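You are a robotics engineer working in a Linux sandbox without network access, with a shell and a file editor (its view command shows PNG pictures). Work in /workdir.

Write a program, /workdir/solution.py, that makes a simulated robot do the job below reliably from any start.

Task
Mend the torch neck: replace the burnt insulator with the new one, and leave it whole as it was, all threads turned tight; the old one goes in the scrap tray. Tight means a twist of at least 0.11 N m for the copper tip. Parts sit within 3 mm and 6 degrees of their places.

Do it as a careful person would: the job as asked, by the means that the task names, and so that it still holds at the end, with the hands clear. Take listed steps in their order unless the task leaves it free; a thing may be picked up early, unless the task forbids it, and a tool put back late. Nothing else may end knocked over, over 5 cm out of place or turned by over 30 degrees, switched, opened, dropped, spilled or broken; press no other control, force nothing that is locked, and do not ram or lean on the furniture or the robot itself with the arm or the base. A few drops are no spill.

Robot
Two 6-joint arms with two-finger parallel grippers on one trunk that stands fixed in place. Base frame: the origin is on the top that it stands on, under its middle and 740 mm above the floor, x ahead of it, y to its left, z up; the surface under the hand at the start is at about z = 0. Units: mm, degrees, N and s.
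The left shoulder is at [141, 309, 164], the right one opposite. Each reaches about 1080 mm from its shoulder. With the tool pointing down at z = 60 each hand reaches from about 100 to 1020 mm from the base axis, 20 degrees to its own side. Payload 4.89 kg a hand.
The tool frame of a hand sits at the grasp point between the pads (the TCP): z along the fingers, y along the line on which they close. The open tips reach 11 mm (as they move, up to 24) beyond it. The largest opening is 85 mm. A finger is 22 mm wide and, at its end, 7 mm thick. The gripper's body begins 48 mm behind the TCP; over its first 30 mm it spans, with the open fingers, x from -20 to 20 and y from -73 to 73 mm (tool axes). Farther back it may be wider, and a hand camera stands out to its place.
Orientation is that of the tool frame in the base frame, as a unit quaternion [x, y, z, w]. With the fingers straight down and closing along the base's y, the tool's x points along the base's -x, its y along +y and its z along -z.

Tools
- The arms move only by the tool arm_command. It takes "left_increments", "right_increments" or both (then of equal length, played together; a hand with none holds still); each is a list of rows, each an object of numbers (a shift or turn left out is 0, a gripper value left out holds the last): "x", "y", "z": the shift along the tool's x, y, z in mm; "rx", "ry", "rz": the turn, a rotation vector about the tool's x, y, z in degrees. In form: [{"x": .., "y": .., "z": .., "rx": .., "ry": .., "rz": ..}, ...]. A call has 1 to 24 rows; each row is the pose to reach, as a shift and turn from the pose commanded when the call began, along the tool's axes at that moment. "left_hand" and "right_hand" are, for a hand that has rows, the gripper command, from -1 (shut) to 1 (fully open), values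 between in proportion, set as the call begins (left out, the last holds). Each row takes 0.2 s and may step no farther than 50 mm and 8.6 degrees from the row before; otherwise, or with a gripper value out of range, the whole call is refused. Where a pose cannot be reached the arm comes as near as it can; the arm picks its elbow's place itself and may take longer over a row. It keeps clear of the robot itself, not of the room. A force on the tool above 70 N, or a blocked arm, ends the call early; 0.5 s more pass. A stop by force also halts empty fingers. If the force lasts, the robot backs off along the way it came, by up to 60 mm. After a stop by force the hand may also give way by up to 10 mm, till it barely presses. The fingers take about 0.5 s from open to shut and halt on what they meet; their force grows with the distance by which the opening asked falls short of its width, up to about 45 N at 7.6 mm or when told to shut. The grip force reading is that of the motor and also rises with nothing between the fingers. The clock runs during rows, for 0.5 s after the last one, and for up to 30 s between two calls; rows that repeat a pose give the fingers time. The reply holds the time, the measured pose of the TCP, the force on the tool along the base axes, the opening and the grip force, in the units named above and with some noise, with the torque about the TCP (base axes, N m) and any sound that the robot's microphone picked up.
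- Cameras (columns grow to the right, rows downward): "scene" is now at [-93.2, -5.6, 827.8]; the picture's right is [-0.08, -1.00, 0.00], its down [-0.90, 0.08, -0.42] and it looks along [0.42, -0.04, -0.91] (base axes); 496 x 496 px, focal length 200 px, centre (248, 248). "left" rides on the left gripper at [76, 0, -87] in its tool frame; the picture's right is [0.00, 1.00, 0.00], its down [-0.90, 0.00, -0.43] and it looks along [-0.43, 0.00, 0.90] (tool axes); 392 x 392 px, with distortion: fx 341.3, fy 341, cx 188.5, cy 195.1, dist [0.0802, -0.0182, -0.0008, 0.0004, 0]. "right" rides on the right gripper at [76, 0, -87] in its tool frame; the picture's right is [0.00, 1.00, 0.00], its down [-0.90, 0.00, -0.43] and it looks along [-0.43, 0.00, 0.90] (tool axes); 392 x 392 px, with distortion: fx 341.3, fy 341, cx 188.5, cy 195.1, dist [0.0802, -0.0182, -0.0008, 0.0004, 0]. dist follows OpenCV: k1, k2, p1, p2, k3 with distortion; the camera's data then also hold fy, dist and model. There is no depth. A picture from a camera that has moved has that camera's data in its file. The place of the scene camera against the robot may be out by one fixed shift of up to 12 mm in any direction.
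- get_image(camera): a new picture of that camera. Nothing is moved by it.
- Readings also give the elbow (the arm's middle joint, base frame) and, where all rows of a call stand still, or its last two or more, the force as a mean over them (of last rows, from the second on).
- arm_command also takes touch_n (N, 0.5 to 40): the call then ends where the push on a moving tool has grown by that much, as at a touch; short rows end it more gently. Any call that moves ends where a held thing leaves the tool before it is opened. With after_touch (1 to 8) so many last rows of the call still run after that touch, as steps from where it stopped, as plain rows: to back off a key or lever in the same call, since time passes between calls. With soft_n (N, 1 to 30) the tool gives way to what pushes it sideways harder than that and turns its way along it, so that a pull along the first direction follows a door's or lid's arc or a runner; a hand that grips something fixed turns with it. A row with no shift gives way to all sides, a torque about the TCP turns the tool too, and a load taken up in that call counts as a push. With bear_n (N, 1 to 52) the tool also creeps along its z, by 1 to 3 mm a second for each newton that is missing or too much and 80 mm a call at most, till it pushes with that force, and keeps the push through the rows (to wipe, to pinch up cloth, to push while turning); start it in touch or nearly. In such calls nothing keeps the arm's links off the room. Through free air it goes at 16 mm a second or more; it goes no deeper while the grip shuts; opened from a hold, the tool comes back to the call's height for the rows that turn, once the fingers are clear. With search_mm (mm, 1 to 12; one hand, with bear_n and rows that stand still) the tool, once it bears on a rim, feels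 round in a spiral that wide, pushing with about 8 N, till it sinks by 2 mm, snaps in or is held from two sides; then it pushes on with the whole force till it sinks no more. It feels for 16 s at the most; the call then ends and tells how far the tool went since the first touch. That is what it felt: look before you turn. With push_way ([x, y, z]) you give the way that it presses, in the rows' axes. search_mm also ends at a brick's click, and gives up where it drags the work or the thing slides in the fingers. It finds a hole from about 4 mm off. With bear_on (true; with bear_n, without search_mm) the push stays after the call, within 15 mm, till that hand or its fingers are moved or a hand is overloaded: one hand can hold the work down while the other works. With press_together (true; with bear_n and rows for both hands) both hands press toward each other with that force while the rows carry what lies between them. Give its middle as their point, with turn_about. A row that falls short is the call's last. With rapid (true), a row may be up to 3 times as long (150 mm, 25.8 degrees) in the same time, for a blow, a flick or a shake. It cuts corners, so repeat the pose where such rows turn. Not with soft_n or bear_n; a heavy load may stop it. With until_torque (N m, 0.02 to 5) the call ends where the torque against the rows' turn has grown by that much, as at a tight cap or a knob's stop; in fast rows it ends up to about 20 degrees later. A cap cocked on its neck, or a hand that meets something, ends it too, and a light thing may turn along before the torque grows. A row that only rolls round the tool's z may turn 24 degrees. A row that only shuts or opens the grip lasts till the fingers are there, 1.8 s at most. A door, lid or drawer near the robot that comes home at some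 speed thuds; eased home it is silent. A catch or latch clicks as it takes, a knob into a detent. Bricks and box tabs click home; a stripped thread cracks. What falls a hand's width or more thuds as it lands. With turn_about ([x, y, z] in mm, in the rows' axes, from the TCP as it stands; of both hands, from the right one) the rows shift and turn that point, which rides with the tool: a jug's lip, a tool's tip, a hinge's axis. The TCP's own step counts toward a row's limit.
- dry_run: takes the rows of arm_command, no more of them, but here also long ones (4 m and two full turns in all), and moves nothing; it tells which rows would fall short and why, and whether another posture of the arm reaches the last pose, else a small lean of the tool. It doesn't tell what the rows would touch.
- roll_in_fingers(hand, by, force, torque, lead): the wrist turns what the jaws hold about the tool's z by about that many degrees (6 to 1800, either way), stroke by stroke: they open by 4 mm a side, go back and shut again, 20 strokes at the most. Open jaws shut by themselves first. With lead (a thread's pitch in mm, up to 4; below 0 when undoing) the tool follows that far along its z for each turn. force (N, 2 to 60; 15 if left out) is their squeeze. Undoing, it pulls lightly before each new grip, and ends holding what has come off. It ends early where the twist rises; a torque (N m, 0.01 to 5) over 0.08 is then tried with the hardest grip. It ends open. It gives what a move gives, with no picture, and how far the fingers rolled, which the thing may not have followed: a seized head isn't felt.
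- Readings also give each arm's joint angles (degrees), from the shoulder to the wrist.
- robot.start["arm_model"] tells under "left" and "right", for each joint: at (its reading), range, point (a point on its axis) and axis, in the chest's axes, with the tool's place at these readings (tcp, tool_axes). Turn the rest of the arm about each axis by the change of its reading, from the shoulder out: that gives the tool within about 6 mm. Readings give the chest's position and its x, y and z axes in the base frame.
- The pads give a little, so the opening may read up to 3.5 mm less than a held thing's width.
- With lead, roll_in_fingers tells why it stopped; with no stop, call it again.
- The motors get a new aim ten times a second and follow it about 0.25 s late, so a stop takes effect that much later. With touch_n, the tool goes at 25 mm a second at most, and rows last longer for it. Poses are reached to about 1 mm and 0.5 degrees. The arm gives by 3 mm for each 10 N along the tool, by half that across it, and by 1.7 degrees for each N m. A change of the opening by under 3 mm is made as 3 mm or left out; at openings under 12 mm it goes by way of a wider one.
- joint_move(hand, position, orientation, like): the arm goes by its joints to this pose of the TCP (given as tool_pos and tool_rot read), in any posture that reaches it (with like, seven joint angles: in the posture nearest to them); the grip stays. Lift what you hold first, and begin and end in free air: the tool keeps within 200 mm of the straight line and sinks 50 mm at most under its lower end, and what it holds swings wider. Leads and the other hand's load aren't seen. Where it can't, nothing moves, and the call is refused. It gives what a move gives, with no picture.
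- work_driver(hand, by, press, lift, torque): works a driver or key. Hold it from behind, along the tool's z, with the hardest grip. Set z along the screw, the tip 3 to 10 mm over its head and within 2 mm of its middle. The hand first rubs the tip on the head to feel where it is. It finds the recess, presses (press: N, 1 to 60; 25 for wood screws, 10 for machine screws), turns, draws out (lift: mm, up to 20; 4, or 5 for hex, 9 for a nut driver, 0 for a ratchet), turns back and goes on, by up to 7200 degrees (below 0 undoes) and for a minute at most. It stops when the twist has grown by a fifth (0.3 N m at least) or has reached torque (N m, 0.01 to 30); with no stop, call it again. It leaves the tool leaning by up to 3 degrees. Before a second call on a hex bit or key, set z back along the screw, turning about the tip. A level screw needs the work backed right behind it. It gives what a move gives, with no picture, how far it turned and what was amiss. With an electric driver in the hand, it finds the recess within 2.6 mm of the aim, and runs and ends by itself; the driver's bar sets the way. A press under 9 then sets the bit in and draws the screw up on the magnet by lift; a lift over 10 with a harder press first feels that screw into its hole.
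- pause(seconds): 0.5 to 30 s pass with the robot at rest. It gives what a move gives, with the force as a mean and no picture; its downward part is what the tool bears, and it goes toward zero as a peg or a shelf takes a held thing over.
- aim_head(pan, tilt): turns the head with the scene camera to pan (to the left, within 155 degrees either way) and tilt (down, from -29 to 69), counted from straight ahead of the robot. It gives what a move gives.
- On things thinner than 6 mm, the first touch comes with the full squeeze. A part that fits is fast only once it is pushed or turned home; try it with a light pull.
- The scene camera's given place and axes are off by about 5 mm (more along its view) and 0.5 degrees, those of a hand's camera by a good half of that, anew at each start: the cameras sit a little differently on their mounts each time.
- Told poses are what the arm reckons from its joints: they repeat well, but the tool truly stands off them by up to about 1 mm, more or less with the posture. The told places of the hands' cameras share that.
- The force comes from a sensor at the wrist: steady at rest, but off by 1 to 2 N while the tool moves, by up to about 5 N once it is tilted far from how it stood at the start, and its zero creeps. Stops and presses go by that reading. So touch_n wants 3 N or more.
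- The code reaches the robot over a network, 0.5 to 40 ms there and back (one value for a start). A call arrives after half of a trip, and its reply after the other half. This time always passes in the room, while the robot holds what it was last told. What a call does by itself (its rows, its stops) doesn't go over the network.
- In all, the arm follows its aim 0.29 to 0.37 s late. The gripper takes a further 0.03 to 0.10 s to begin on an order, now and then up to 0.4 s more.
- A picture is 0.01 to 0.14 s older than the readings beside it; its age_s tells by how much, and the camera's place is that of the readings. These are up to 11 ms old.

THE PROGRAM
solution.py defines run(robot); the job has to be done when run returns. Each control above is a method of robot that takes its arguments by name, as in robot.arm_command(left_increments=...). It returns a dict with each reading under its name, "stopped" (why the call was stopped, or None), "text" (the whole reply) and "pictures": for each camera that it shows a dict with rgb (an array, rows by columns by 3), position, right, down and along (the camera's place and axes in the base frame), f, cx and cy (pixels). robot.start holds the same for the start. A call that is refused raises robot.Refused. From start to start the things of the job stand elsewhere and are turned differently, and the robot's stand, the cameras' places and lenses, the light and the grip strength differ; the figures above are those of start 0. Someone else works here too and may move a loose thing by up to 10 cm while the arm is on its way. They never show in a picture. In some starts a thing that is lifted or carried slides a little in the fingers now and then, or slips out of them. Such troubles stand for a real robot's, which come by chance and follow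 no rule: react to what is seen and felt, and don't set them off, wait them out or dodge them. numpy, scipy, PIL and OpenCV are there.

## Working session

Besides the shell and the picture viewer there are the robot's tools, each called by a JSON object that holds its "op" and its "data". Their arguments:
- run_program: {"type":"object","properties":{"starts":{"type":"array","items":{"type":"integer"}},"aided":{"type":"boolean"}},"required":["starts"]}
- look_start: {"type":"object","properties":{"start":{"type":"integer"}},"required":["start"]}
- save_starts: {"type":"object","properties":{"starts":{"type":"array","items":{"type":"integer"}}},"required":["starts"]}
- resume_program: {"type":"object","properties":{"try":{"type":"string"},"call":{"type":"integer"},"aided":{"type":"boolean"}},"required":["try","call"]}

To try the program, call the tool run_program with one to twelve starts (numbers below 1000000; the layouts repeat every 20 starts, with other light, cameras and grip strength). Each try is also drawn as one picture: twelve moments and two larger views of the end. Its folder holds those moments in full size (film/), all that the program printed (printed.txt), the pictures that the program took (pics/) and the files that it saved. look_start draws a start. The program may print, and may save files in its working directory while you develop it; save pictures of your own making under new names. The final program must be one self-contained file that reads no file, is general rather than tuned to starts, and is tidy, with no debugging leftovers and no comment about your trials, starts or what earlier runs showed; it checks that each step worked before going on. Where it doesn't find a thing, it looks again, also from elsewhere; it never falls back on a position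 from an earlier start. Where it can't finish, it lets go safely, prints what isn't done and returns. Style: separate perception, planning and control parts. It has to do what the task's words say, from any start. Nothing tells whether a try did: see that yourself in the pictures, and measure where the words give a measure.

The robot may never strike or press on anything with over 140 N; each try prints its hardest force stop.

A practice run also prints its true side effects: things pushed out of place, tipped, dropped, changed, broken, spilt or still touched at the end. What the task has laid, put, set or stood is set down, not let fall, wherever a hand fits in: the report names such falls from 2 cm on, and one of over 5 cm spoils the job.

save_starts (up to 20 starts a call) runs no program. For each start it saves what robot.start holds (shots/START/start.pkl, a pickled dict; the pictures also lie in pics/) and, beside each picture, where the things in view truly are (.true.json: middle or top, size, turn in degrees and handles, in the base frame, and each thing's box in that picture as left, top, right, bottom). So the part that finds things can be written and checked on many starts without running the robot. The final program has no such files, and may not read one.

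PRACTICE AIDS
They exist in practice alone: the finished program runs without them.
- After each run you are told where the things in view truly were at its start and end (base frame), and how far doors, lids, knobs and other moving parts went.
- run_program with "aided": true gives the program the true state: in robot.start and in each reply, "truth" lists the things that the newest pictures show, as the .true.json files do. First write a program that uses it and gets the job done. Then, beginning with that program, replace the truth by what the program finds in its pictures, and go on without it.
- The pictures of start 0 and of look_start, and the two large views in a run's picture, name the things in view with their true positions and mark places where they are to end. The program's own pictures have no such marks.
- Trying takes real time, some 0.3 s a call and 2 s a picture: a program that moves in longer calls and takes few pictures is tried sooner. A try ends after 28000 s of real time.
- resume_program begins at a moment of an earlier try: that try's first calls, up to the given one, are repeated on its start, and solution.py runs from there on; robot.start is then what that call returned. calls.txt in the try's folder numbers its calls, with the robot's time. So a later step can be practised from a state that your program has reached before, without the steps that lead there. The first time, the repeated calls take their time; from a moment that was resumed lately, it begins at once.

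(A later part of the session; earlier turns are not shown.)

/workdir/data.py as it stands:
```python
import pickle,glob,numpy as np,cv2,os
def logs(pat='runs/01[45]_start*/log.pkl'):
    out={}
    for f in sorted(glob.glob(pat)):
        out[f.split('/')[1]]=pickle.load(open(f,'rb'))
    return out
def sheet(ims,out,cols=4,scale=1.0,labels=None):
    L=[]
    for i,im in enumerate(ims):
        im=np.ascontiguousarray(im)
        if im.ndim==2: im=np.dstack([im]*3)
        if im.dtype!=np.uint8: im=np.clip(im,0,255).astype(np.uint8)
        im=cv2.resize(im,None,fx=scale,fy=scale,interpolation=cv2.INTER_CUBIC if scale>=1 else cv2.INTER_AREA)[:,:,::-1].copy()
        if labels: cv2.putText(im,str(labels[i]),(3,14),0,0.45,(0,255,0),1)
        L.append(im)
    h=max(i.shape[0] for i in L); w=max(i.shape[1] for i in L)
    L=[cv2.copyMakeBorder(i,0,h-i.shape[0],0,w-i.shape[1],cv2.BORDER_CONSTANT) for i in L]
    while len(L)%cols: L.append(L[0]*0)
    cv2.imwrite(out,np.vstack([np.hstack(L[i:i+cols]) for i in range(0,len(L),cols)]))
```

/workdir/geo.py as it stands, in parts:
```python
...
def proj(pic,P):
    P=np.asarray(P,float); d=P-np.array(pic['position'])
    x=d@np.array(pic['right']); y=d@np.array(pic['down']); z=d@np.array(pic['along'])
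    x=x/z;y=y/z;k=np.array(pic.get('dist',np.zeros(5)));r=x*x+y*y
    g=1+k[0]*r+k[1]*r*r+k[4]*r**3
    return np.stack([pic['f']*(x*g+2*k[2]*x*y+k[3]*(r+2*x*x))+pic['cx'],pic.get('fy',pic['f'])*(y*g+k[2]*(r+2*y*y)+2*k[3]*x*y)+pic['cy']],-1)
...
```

View /workdir/my/a.png

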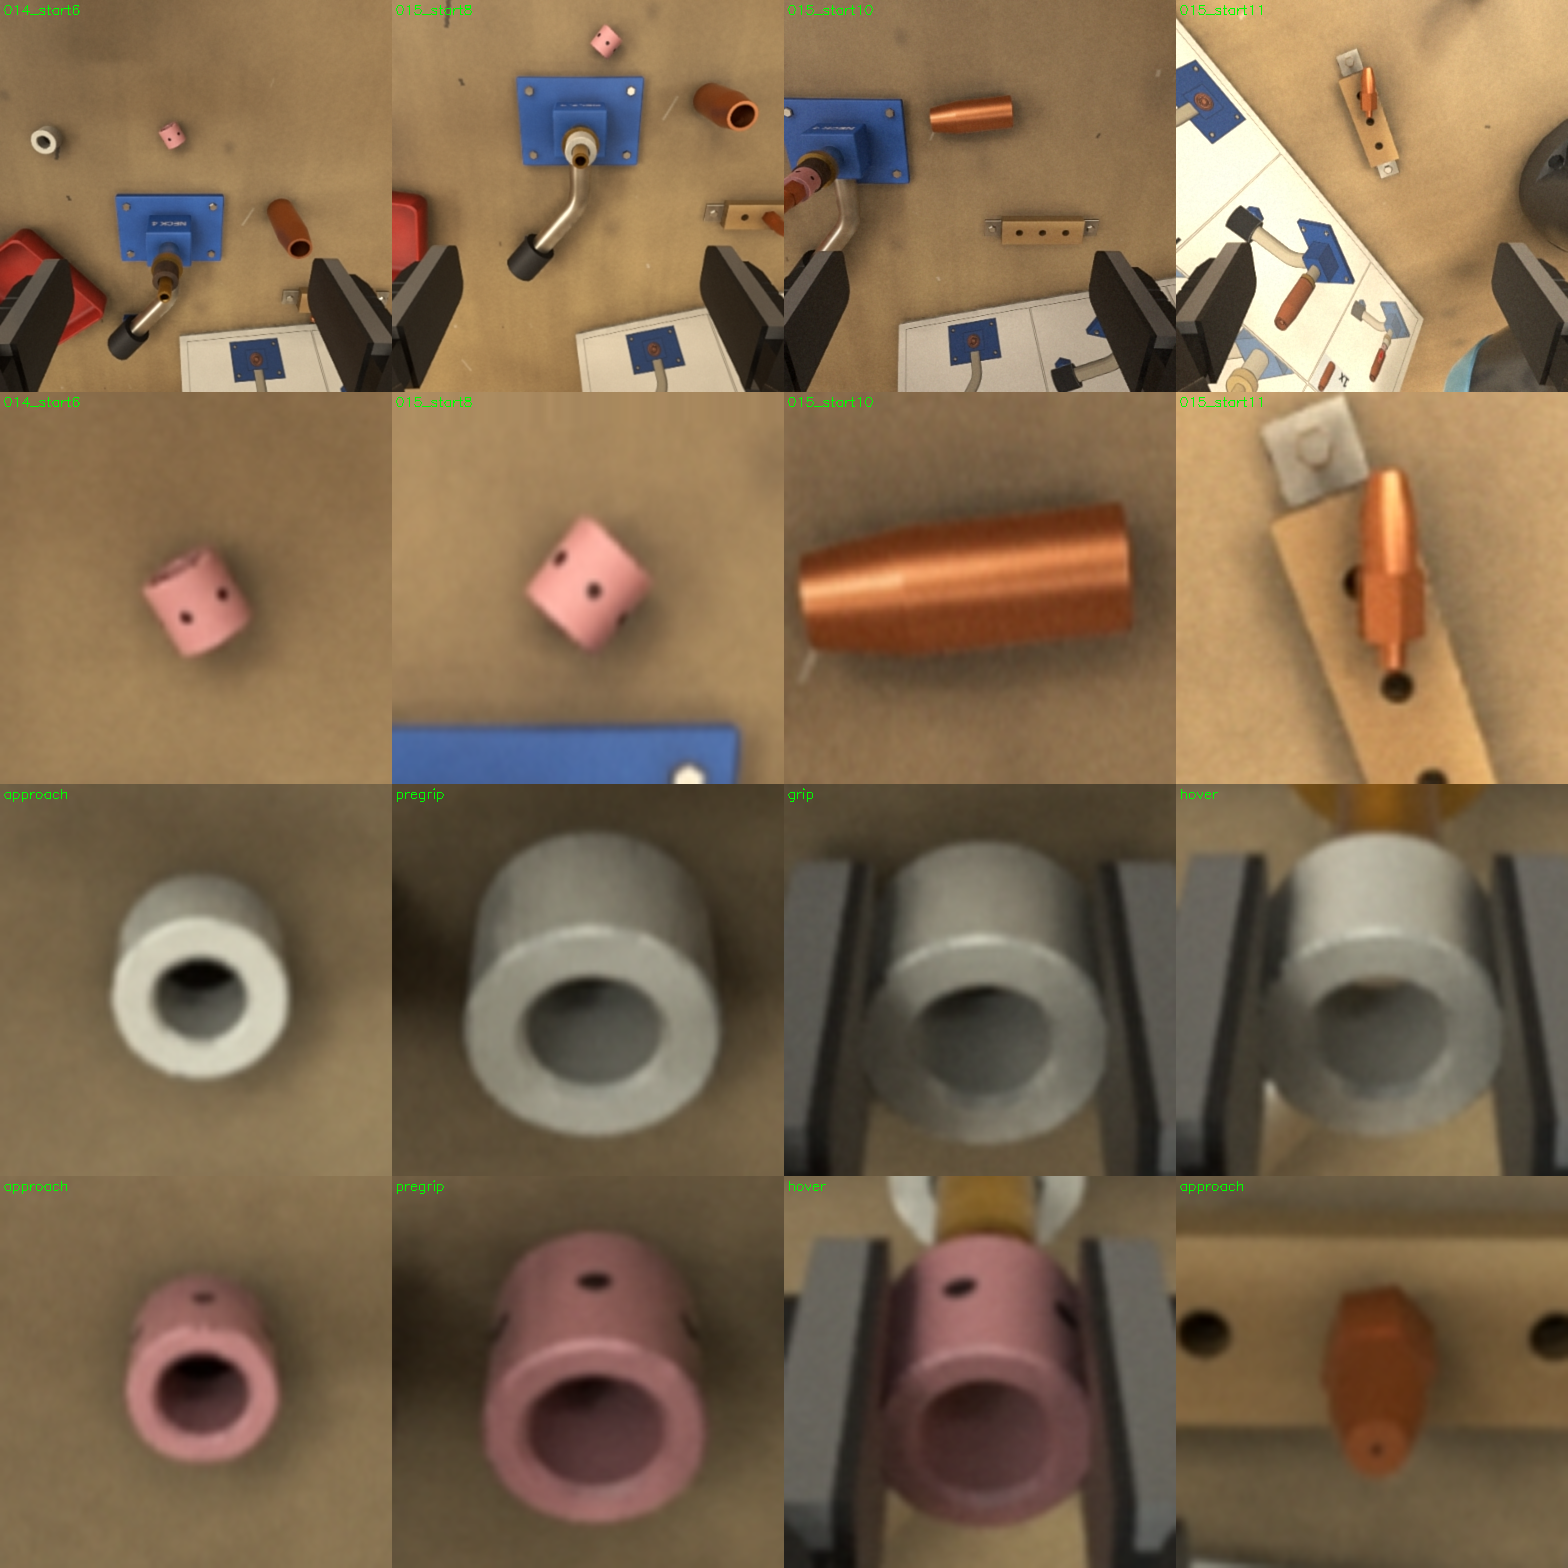

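```bash
cd /workdir; cat > c1.py <<'E'
from data import *; from geo import *
L=logs()
def chroma(rgb):
    f=np.log(cv2.GaussianBlur(rgb.astype(np.float32),(0,0),0.8)+8)
    return np.dstack([f[...,0]-f[...,1],f[...,2]-f[...,1],f[...,1]])
def bench(c):
    m=(c[...,0]>0.0)&(c[...,0]<0.45)&(c[...,1]<-0.15)&(c[...,1]>-0.7)&(c[...,2]>4)
    return np.median(c[m],0),m.mean()
size={'copper nozzle':(10,30),'gas diffuser':(8,8),'new insulator':(9.5,7),'copper tip':(3,10),'burnt insulator':(9.5,7)}
S={k:[] for k in list(size)+['tray','blue','bench']}
for k,l in L.items():
    B=[]
    for i,e in enumerate(l[1:]):
        c=chroma(e['pic']['rgb']); b,fr=bench(c); B.append(b)
        if e['tag'] not in('over','cal90','cal0','stack','approach','lost','pregrip'): continue
        for n,t in e['truth'].items():
            if n in size and (t['tilt']==0) and (t['centre'][2]<45):
                r,h=size[n]; a=np.linspace(0,6.28,20)
                P=np.concatenate([np.c_[r*np.cos(a),r*np.sin(a),a*0+s*h] for s in(-1,1)])+t['centre']
                uv=proj(e['pic'],P)
                if uv.min()<0 or uv.max()>390 or uv[:,1].max()>(300 if e['tag']=='pregrip' else 230): continue
                m=np.zeros((392,392),np.uint8); cv2.fillConvexPoly(m,cv2.convexHull(uv.astype(np.int32)),1)
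                S[n].append((c[m>0]-b)[::3])
            if n=='scrap tray' and e['tag']=='over':
                uv=proj(e['pic'],t['centre']); 
                if 40<uv.min() and uv.max()<240: S['tray'].append((cv2.getRectSubPix(c[...,0].copy(),(60,60),tuple(uv)).ravel()[:,None]*[1,0,0]+cv2.getRectSubPix(c[...,1].copy(),(60,60),tuple(uv)).ravel()[:,None]*[0,1,0]-b*[1,1,0]))
        if e['tag']=='over': S['bench'].append((c-b).reshape(-1,3)[::20])
    B=np.array(B); print(k,np.median(B,0).round(2),B.std(0).round(3))
im=np.full((800,800,3),255,np.uint8)
col={'bench':(150,150,150),'tray':(0,0,255),'copper nozzle':(0,90,200),'copper tip':(0,160,160),'gas diffuser':(255,0,255),'new insulator':(0,200,0),'burnt insulator':(0,0,0)}
for n,cl in col.items():
    X=np.concatenate(S[n]); print(n,len(X),np.percentile(X,[5,25,50,75,95],axis=0).T.round(2).tolist())
    X=X[np.random.permutation(len(X))[:30000 if n=='bench' else 5000]]
    p=np.clip((X[:,:2]*[1,-1]*250+[300,400]).astype(int),0,799); im[p[:,1],p[:,0]]=cl
for g in np.arange(-1,2,0.2): 
    cv2.line(im,(int(g*250+300),0),(int(g*250+300),799),(230,200,200));cv2.line(im,(0,int(400-g*250)),(799,int(400-g*250)),(230,200,200))
cv2.imwrite('my/a.png',im)
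E
python3 c1.py
```

```text
014_start0 [ 0.21 -0.33  4.79] [0.01  0.02  0.069]
014_start6 [ 0.2  -0.35  4.86] [0.006 0.014 0.056]
015_start0 [ 0.22 -0.33  4.78] [0.007 0.018 0.064]
015_start1 [ 0.18 -0.32  4.83] [0.007 0.014 0.065]
015_start10 [ 0.21 -0.33  4.81] [0.006 0.014 0.048]
015_start11 [ 0.2  -0.35  5.12] [0.007 0.014 0.049]
015_start12 [nan nan nan] [nan nan nan]
015_start2 [ 0.14 -0.3   4.89] [0.007 0.012 0.074]
015_start3 [ 0.22 -0.34  4.78] [0.007 0.012 0.069]
015_start4 [ 0.23 -0.32  4.8 ] [0.009 0.015 0.061]
015_start5 [ 0.19 -0.3   4.79] [0.008 0.013 0.058]
015_start7 [ 0.21 -0.34  4.87] [0.008 0.013 0.071]
015_start8 [ 0.21 -0.36  4.86] [0.007 0.01  0.061]
015_start9 [ 0.19 -0.3   4.78] [0.008 0.013 0.062]
bench 107576 [[-0.14, -0.02, -0.0, 0.01, 0.29], [-0.07, -0.02, 0.01, 0.1, 0.24], [-1.11, -0.2, -0.02, 0.05, 0.37]]
tray 46800 [[0.56, 0.64, 0.7, 0.76, 0.87], [0.08, 0.15, 0.17, 0.19, 0.21], [0.0, 0.0, 0.0, 0.0, 0.0]]
copper nozzle 6737 [[0.25, 0.37, 0.42, 0.47, 0.77], [-0.44, -0.36, -0.28, -0.14, -0.04], [-2.11, -0.89, -0.75, -0.66, -0.15]]
copper tip 3423 [[0.37, 0.46, 0.48, 0.5, 0.56], [-0.58, -0.51, -0.46, -0.42, -0.28], [-1.11, -0.84, -0.77, -0.72, -0.64]]
gas diffuser 12629 [[0.1, 0.2, 0.22, 0.24, 0.36], [0.06, 0.23, 0.26, 0.28, 0.3], [-1.42, -0.64, -0.31, -0.11, 0.13]]
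new insulator 26673 [[-0.15, -0.13, -0.12, -0.09, -0.02], [0.06, 0.15, 0.18, 0.2, 0.22], [-0.99, -0.3, 0.16, 0.43, 0.6]]
numpy/_core/fromnumeric.py:3860: RuntimeWarning: Mean of empty slice.
  return _methods._mean(a, axis=axis, dtype=dtype,
numpy/_core/_methods.py:136: RuntimeWarning: invalid value encountered in divide
  ret = um.true_divide(
Traceback (most recent call last):
  File "/workdir/c1.py", line 32, in <module>
    X=np.concatenate(S[n]); print(n,len(X),np.percentile(X,[5,25,50,75,95],axis=0).T.round(2).tolist())
ValueError: need at least one array to concatenate
```

View /workdir/my/a.png

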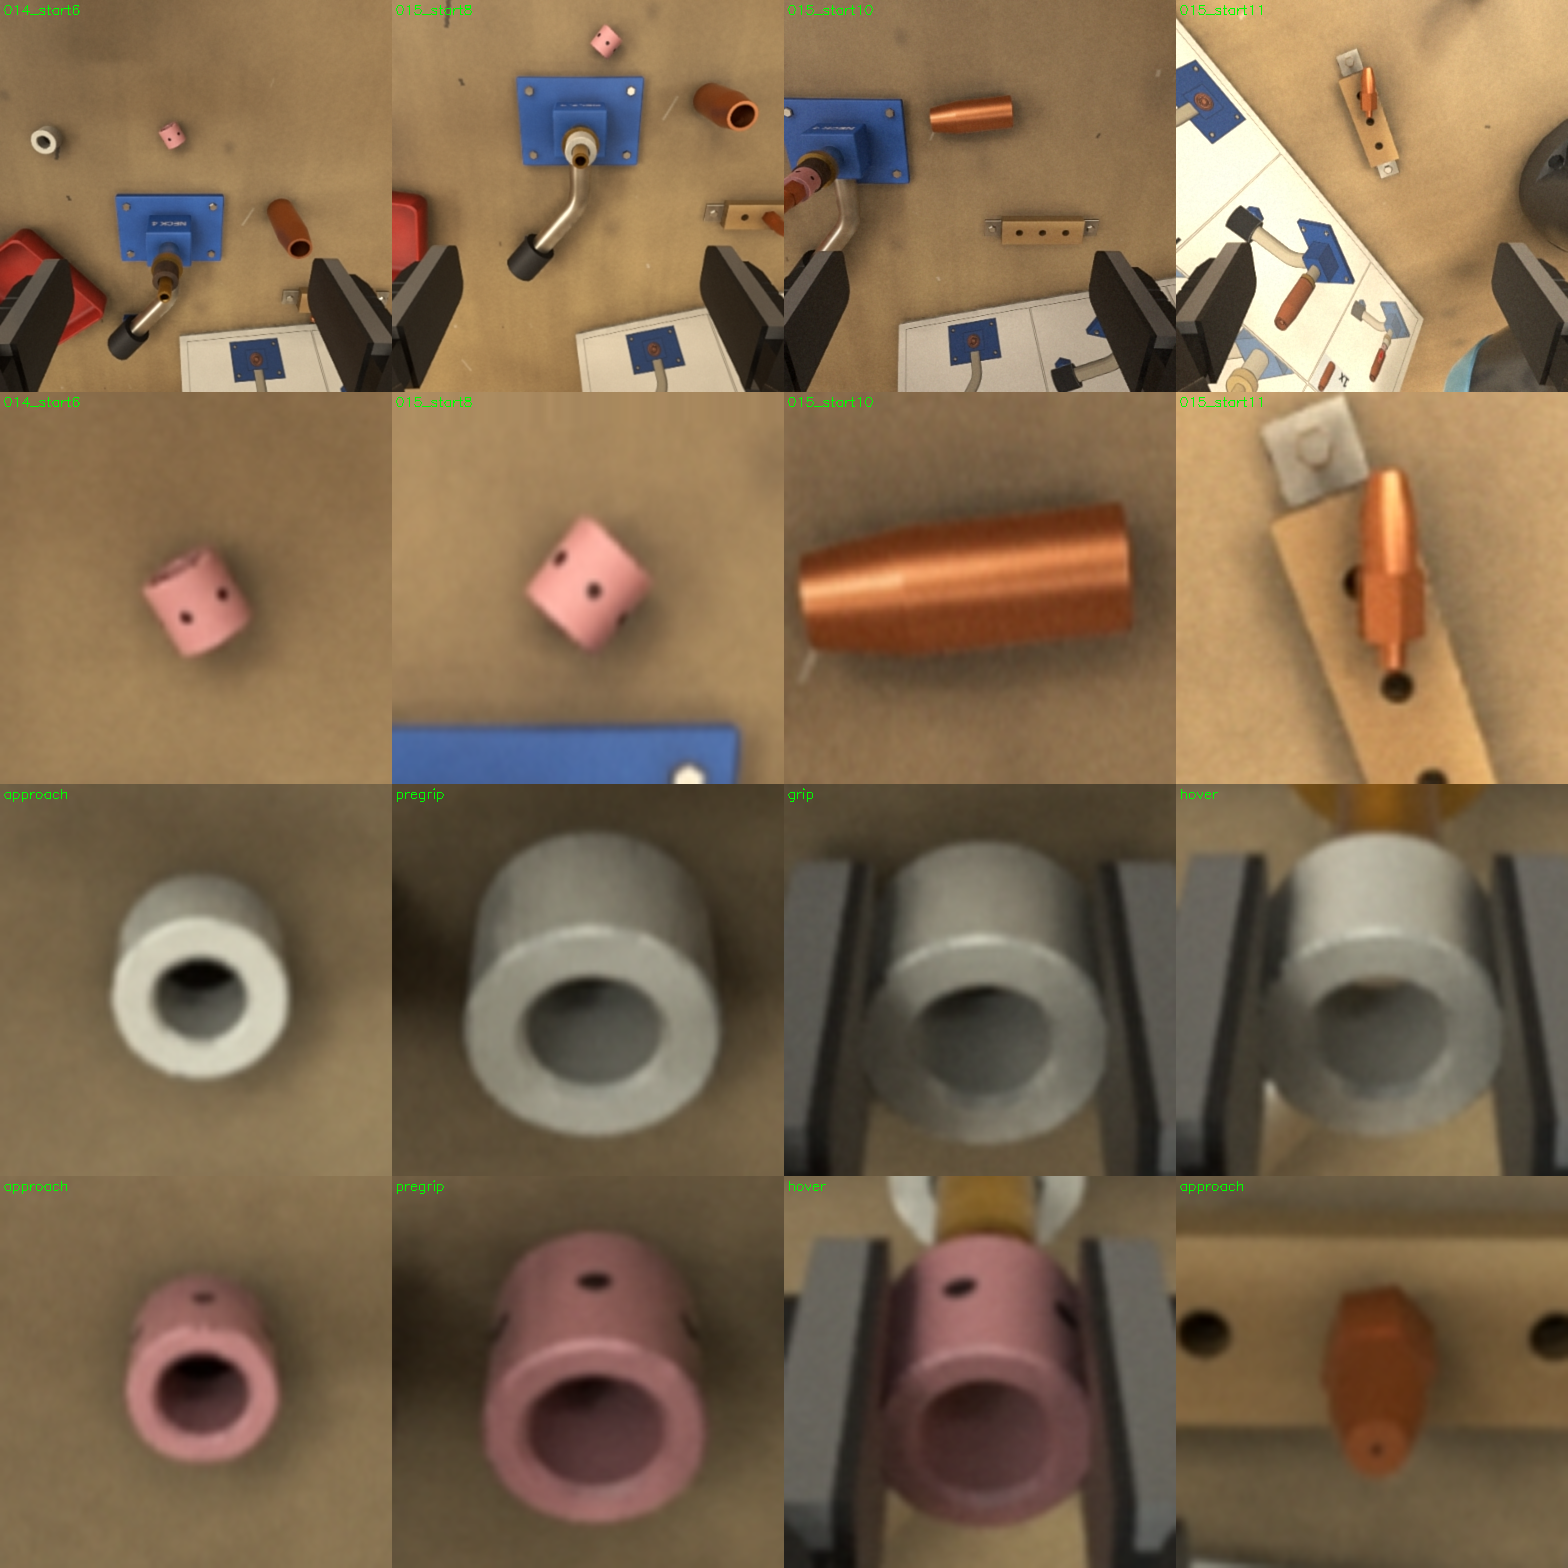

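```bash
cd /workdir; sed -i "s/,'burnt insulator':(0,0,0)//" c1.py; cat >> c1.py <<'E'
l=L['015_start12']; bad=[e for e in l[1:] if bench(chroma(e['pic']['rgb']))[1]<0.05]
print([e['tag'] for e in bad])
ims=[cv2.resize(im,(392,392),interpolation=cv2.INTER_AREA)[:,:,::-1]]+[e['pic']['rgb'] for e in bad][:1]
for k in ('015_start12','015_start11','015_start4','015_start5','015_start9','015_start3'):
    ims+= [[e for e in L[k] if e['tag']=='over'][0]['pic']['rgb']]
sheet(ims,'my/b.png',4)
E
python3 c1.py 2>&1 | tail -3
```

```text
gas diffuser 12629 [[0.1, 0.2, 0.22, 0.24, 0.36], [0.06, 0.23, 0.26, 0.28, 0.3], [-1.42, -0.64, -0.31, -0.11, 0.13]]
new insulator 26673 [[-0.15, -0.13, -0.12, -0.09, -0.02], [0.06, 0.15, 0.18, 0.2, 0.22], [-0.99, -0.3, 0.16, 0.43, 0.6]]
['pregrip', 'grip']
```

View /workdir/my/b.png

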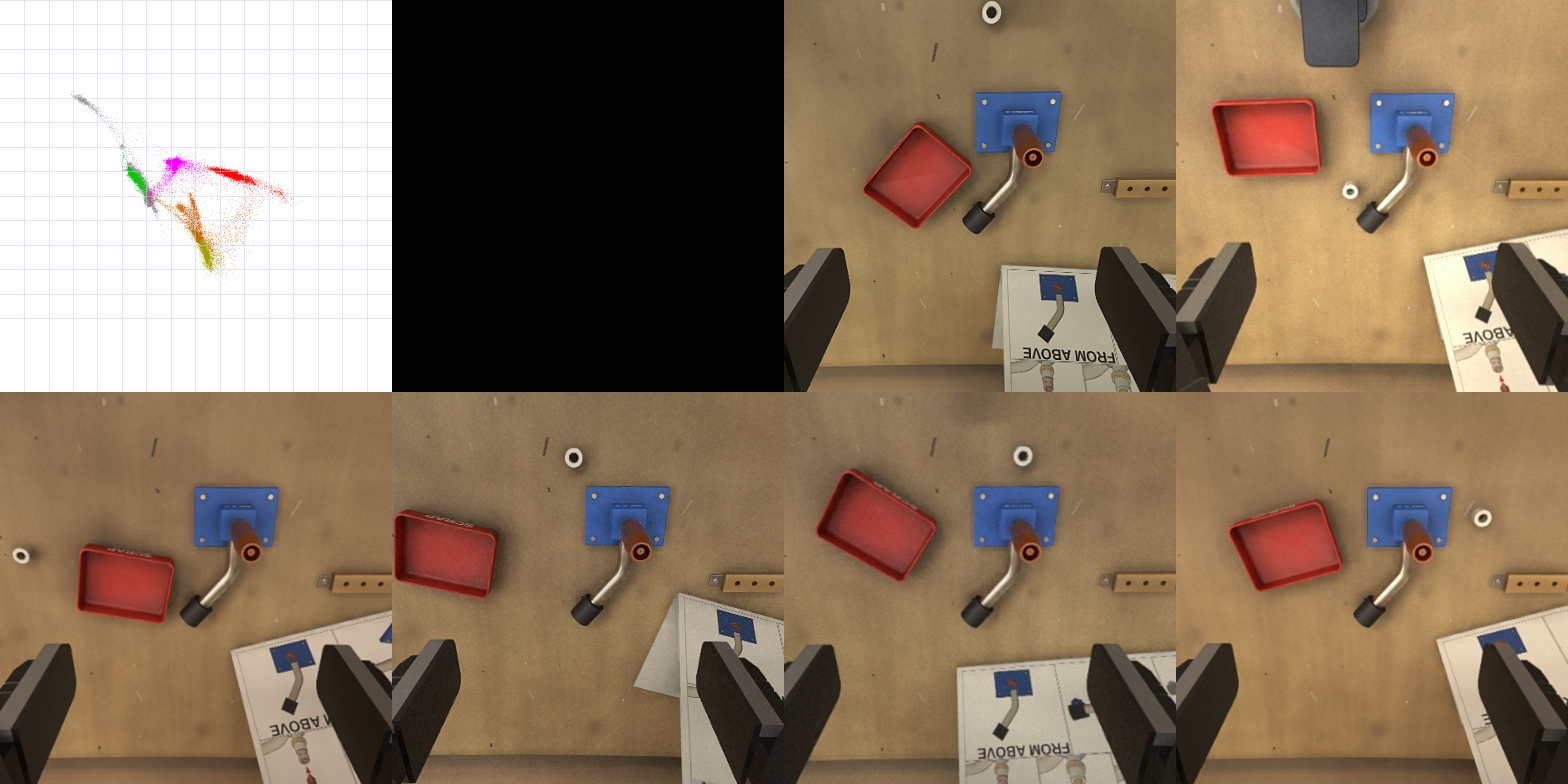

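```bash
cd /workdir; python3 -c "
from data import *; from geo import *
L=logs()
for k in ['015_start2']:
  for t in L[k][0]['truth'].values(): print(t)
for k,l in L.items():
    T=l[0]['truth']; n=[x for x in T if 'leaf' in x or 'sheet' in x or 'TORCH' in x or 'torch' in x]
    print(k,[(x,T[x]['centre'],T[x]['yaw']) for x in n], T['scrap tray']['centre'],T['scrap tray']['yaw'])
" | cut -c1-260
```

```text
{'name': 'copper nozzle', 'centre': [255.0, 95.0, 109.0], 'size': [28.0, 28.0, 70.0], 'yaw': -90.0, 'tilt': 0, 'foot_top_z': [74.0, 144.0]}
{'name': 'neck scrap', 'top': [190.0, -78.0, 4.0], 'size': [124.0, 94.0], 'yaw': 9.0}
{'name': 'ball valve lever', 'centre': [476.0, -348.0, 48.0], 'handles': [[483.0, -362.0, 51.0]], 'moves': 'turns', 'axis': [0.0, 0.0, -1.0], 'pivot': [470.0, -335.0, 45.0], 'now': 0.0, 'shut_open': [90.0, 0.0]}Traceback (most recent call last):
  File "<string>", line 8, in <module>
    print(k,[(x,T[x]['centre'],T[x]['yaw']) for x in n], T['scrap tray']['centre'],T['scrap tray']['yaw'])
                                                         ~^^^^^^^^^^^^^^
KeyError: 'scrap tray'
```

```bash
cd /workdir; ls shots/2 shots/2/pics; python3 -c "
from data import *; from geo import *
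import json
L=logs()
S={}
for e in L['015_start2']: S.update(e['truth'])
for t in S.values(): print(t)
" | cut -c1-240
```

```text
shots/2:
pics
start.pkl

shots/2/pics:
000_left.json
000_left.png
000_left.true.json
000_right.json
000_right.png
000_right.true.json
000_scene.json
000_scene.png
000_scene.true.json
{'name': 'copper nozzle', 'centre': [255.0, 95.0, 109.0], 'size': [28.0, 28.0, 70.0], 'yaw': -90.0, 'tilt': 0, 'foot_top_z': [74.0, 144.0]}
{'name': 'neck scrap', 'top': [190.0, -78.0, 4.0], 'size': [124.0, 94.0], 'yaw': 9.0}
{'name': 'ball valve lever', 'centre': [476.0, -348.0, 48.0], 'handles': [[483.0, -362.0, 51.0]], 'moves': 'turns', 'axis': [0.0, 0.0, -1.0], 'pivot': [470.0, -335.0, 45.0], 'now': 0.0, 'shut_open': [90.0, 0.0]}
{'name': 'new insulator', 'centre': [255.0, 95.0, 82.0], 'size': [22.0, 22.0, 16.0], 'yaw': 93.0, 'tilt': 0, 'foot_top_z': [74.0, 90.0]}
{'name': 'copper tip', 'centre': [255.0, 95.0, 121.0], 'size': [15.0, 15.0, 40.0], 'yaw': -54.0, 'tilt': 0, 'foot_top_z': [101.0, 141.0]}
{'name': 'scrap tray', 'centre': [190.0, -78.0, 14.0], 'size': [130.0, 100.0, 28.0], 'yaw': 9.0, 'tilt': 0, 'foot_top_z': [0.0, 28.0]}
{'name': 'leaflet', 'centre': [509.0, 390.0, 133.0], 'size': [420.0, 193.0, 265.0], 'yaw': -99.0, 'tilt': 0, 'foot_top_z': [0.0, 265.0]}
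{'name': 'gas diffuser', 'centre': [255.0, 95.0, 99.0], 'size': [19.0, 19.0, 18.0], 'yaw': -79.0, 'tilt': 0, 'foot_top_z': [90.0, 108.0]}
{'name': 'burnt insulator', 'centre': [188.0, -79.0, 12.0], 'size': [22.0, 22.0, 16.0], 'yaw': -89.0, 'tilt': 0, 'foot_top_z': [4.0, 20.0]}
{'name': 'ball valve', 'centre': [470.0, -335.0, 22.0], 'size': [85.0, 34.0, 44.0], 'yaw': -65.0, 'tilt': 0, 'foot_top_z': [0.0, 45.0]}
```

```bash
cd /workdir; cat > m1.py <<'E'
from data import *; from geo import *
from scipy.optimize import least_squares
from scipy.spatial.transform import Rotation as Rot
L=logs()
l=L['015_start2']; c=np.array([255,95.])
def rect(pic,c,z,half,res=0.4):
    g=np.arange(-half,half,res); Y,X=np.meshgrid(c[1]-g,c[0]-g)
    uv=proj(pic,np.dstack([X,Y,X*0+z])).astype(np.float32)
    im=cv2.remap(pic['rgb'],uv[...,0],uv[...,1],cv2.INTER_CUBIC)
    for k in np.arange(-200,201,20):
        p=int((half-k)/res)
        if 0<=p<len(g): 
            im[p,::4]=(0,255,0) if k else (255,0,0); im[::4,p]=(0,255,0) if k else (255,0,0)
    return im
ims=[];lab=[]
for z in (8,55):
  for i in (3,4,5,6):
    ims.append(rect(l[i]['pic'],c+[60,-20],z,120,0.6)); lab.append(f'z{z} {l[i]["tag"]}')
for i in (3,4,5,6):
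    ims.append(rect(l[i]['pic'],c,144,20,0.1)); lab.append('144')
sheet(ims,'my/a.png',4,1,lab)
E
python3 m1.py
```

```text
(no output)
```

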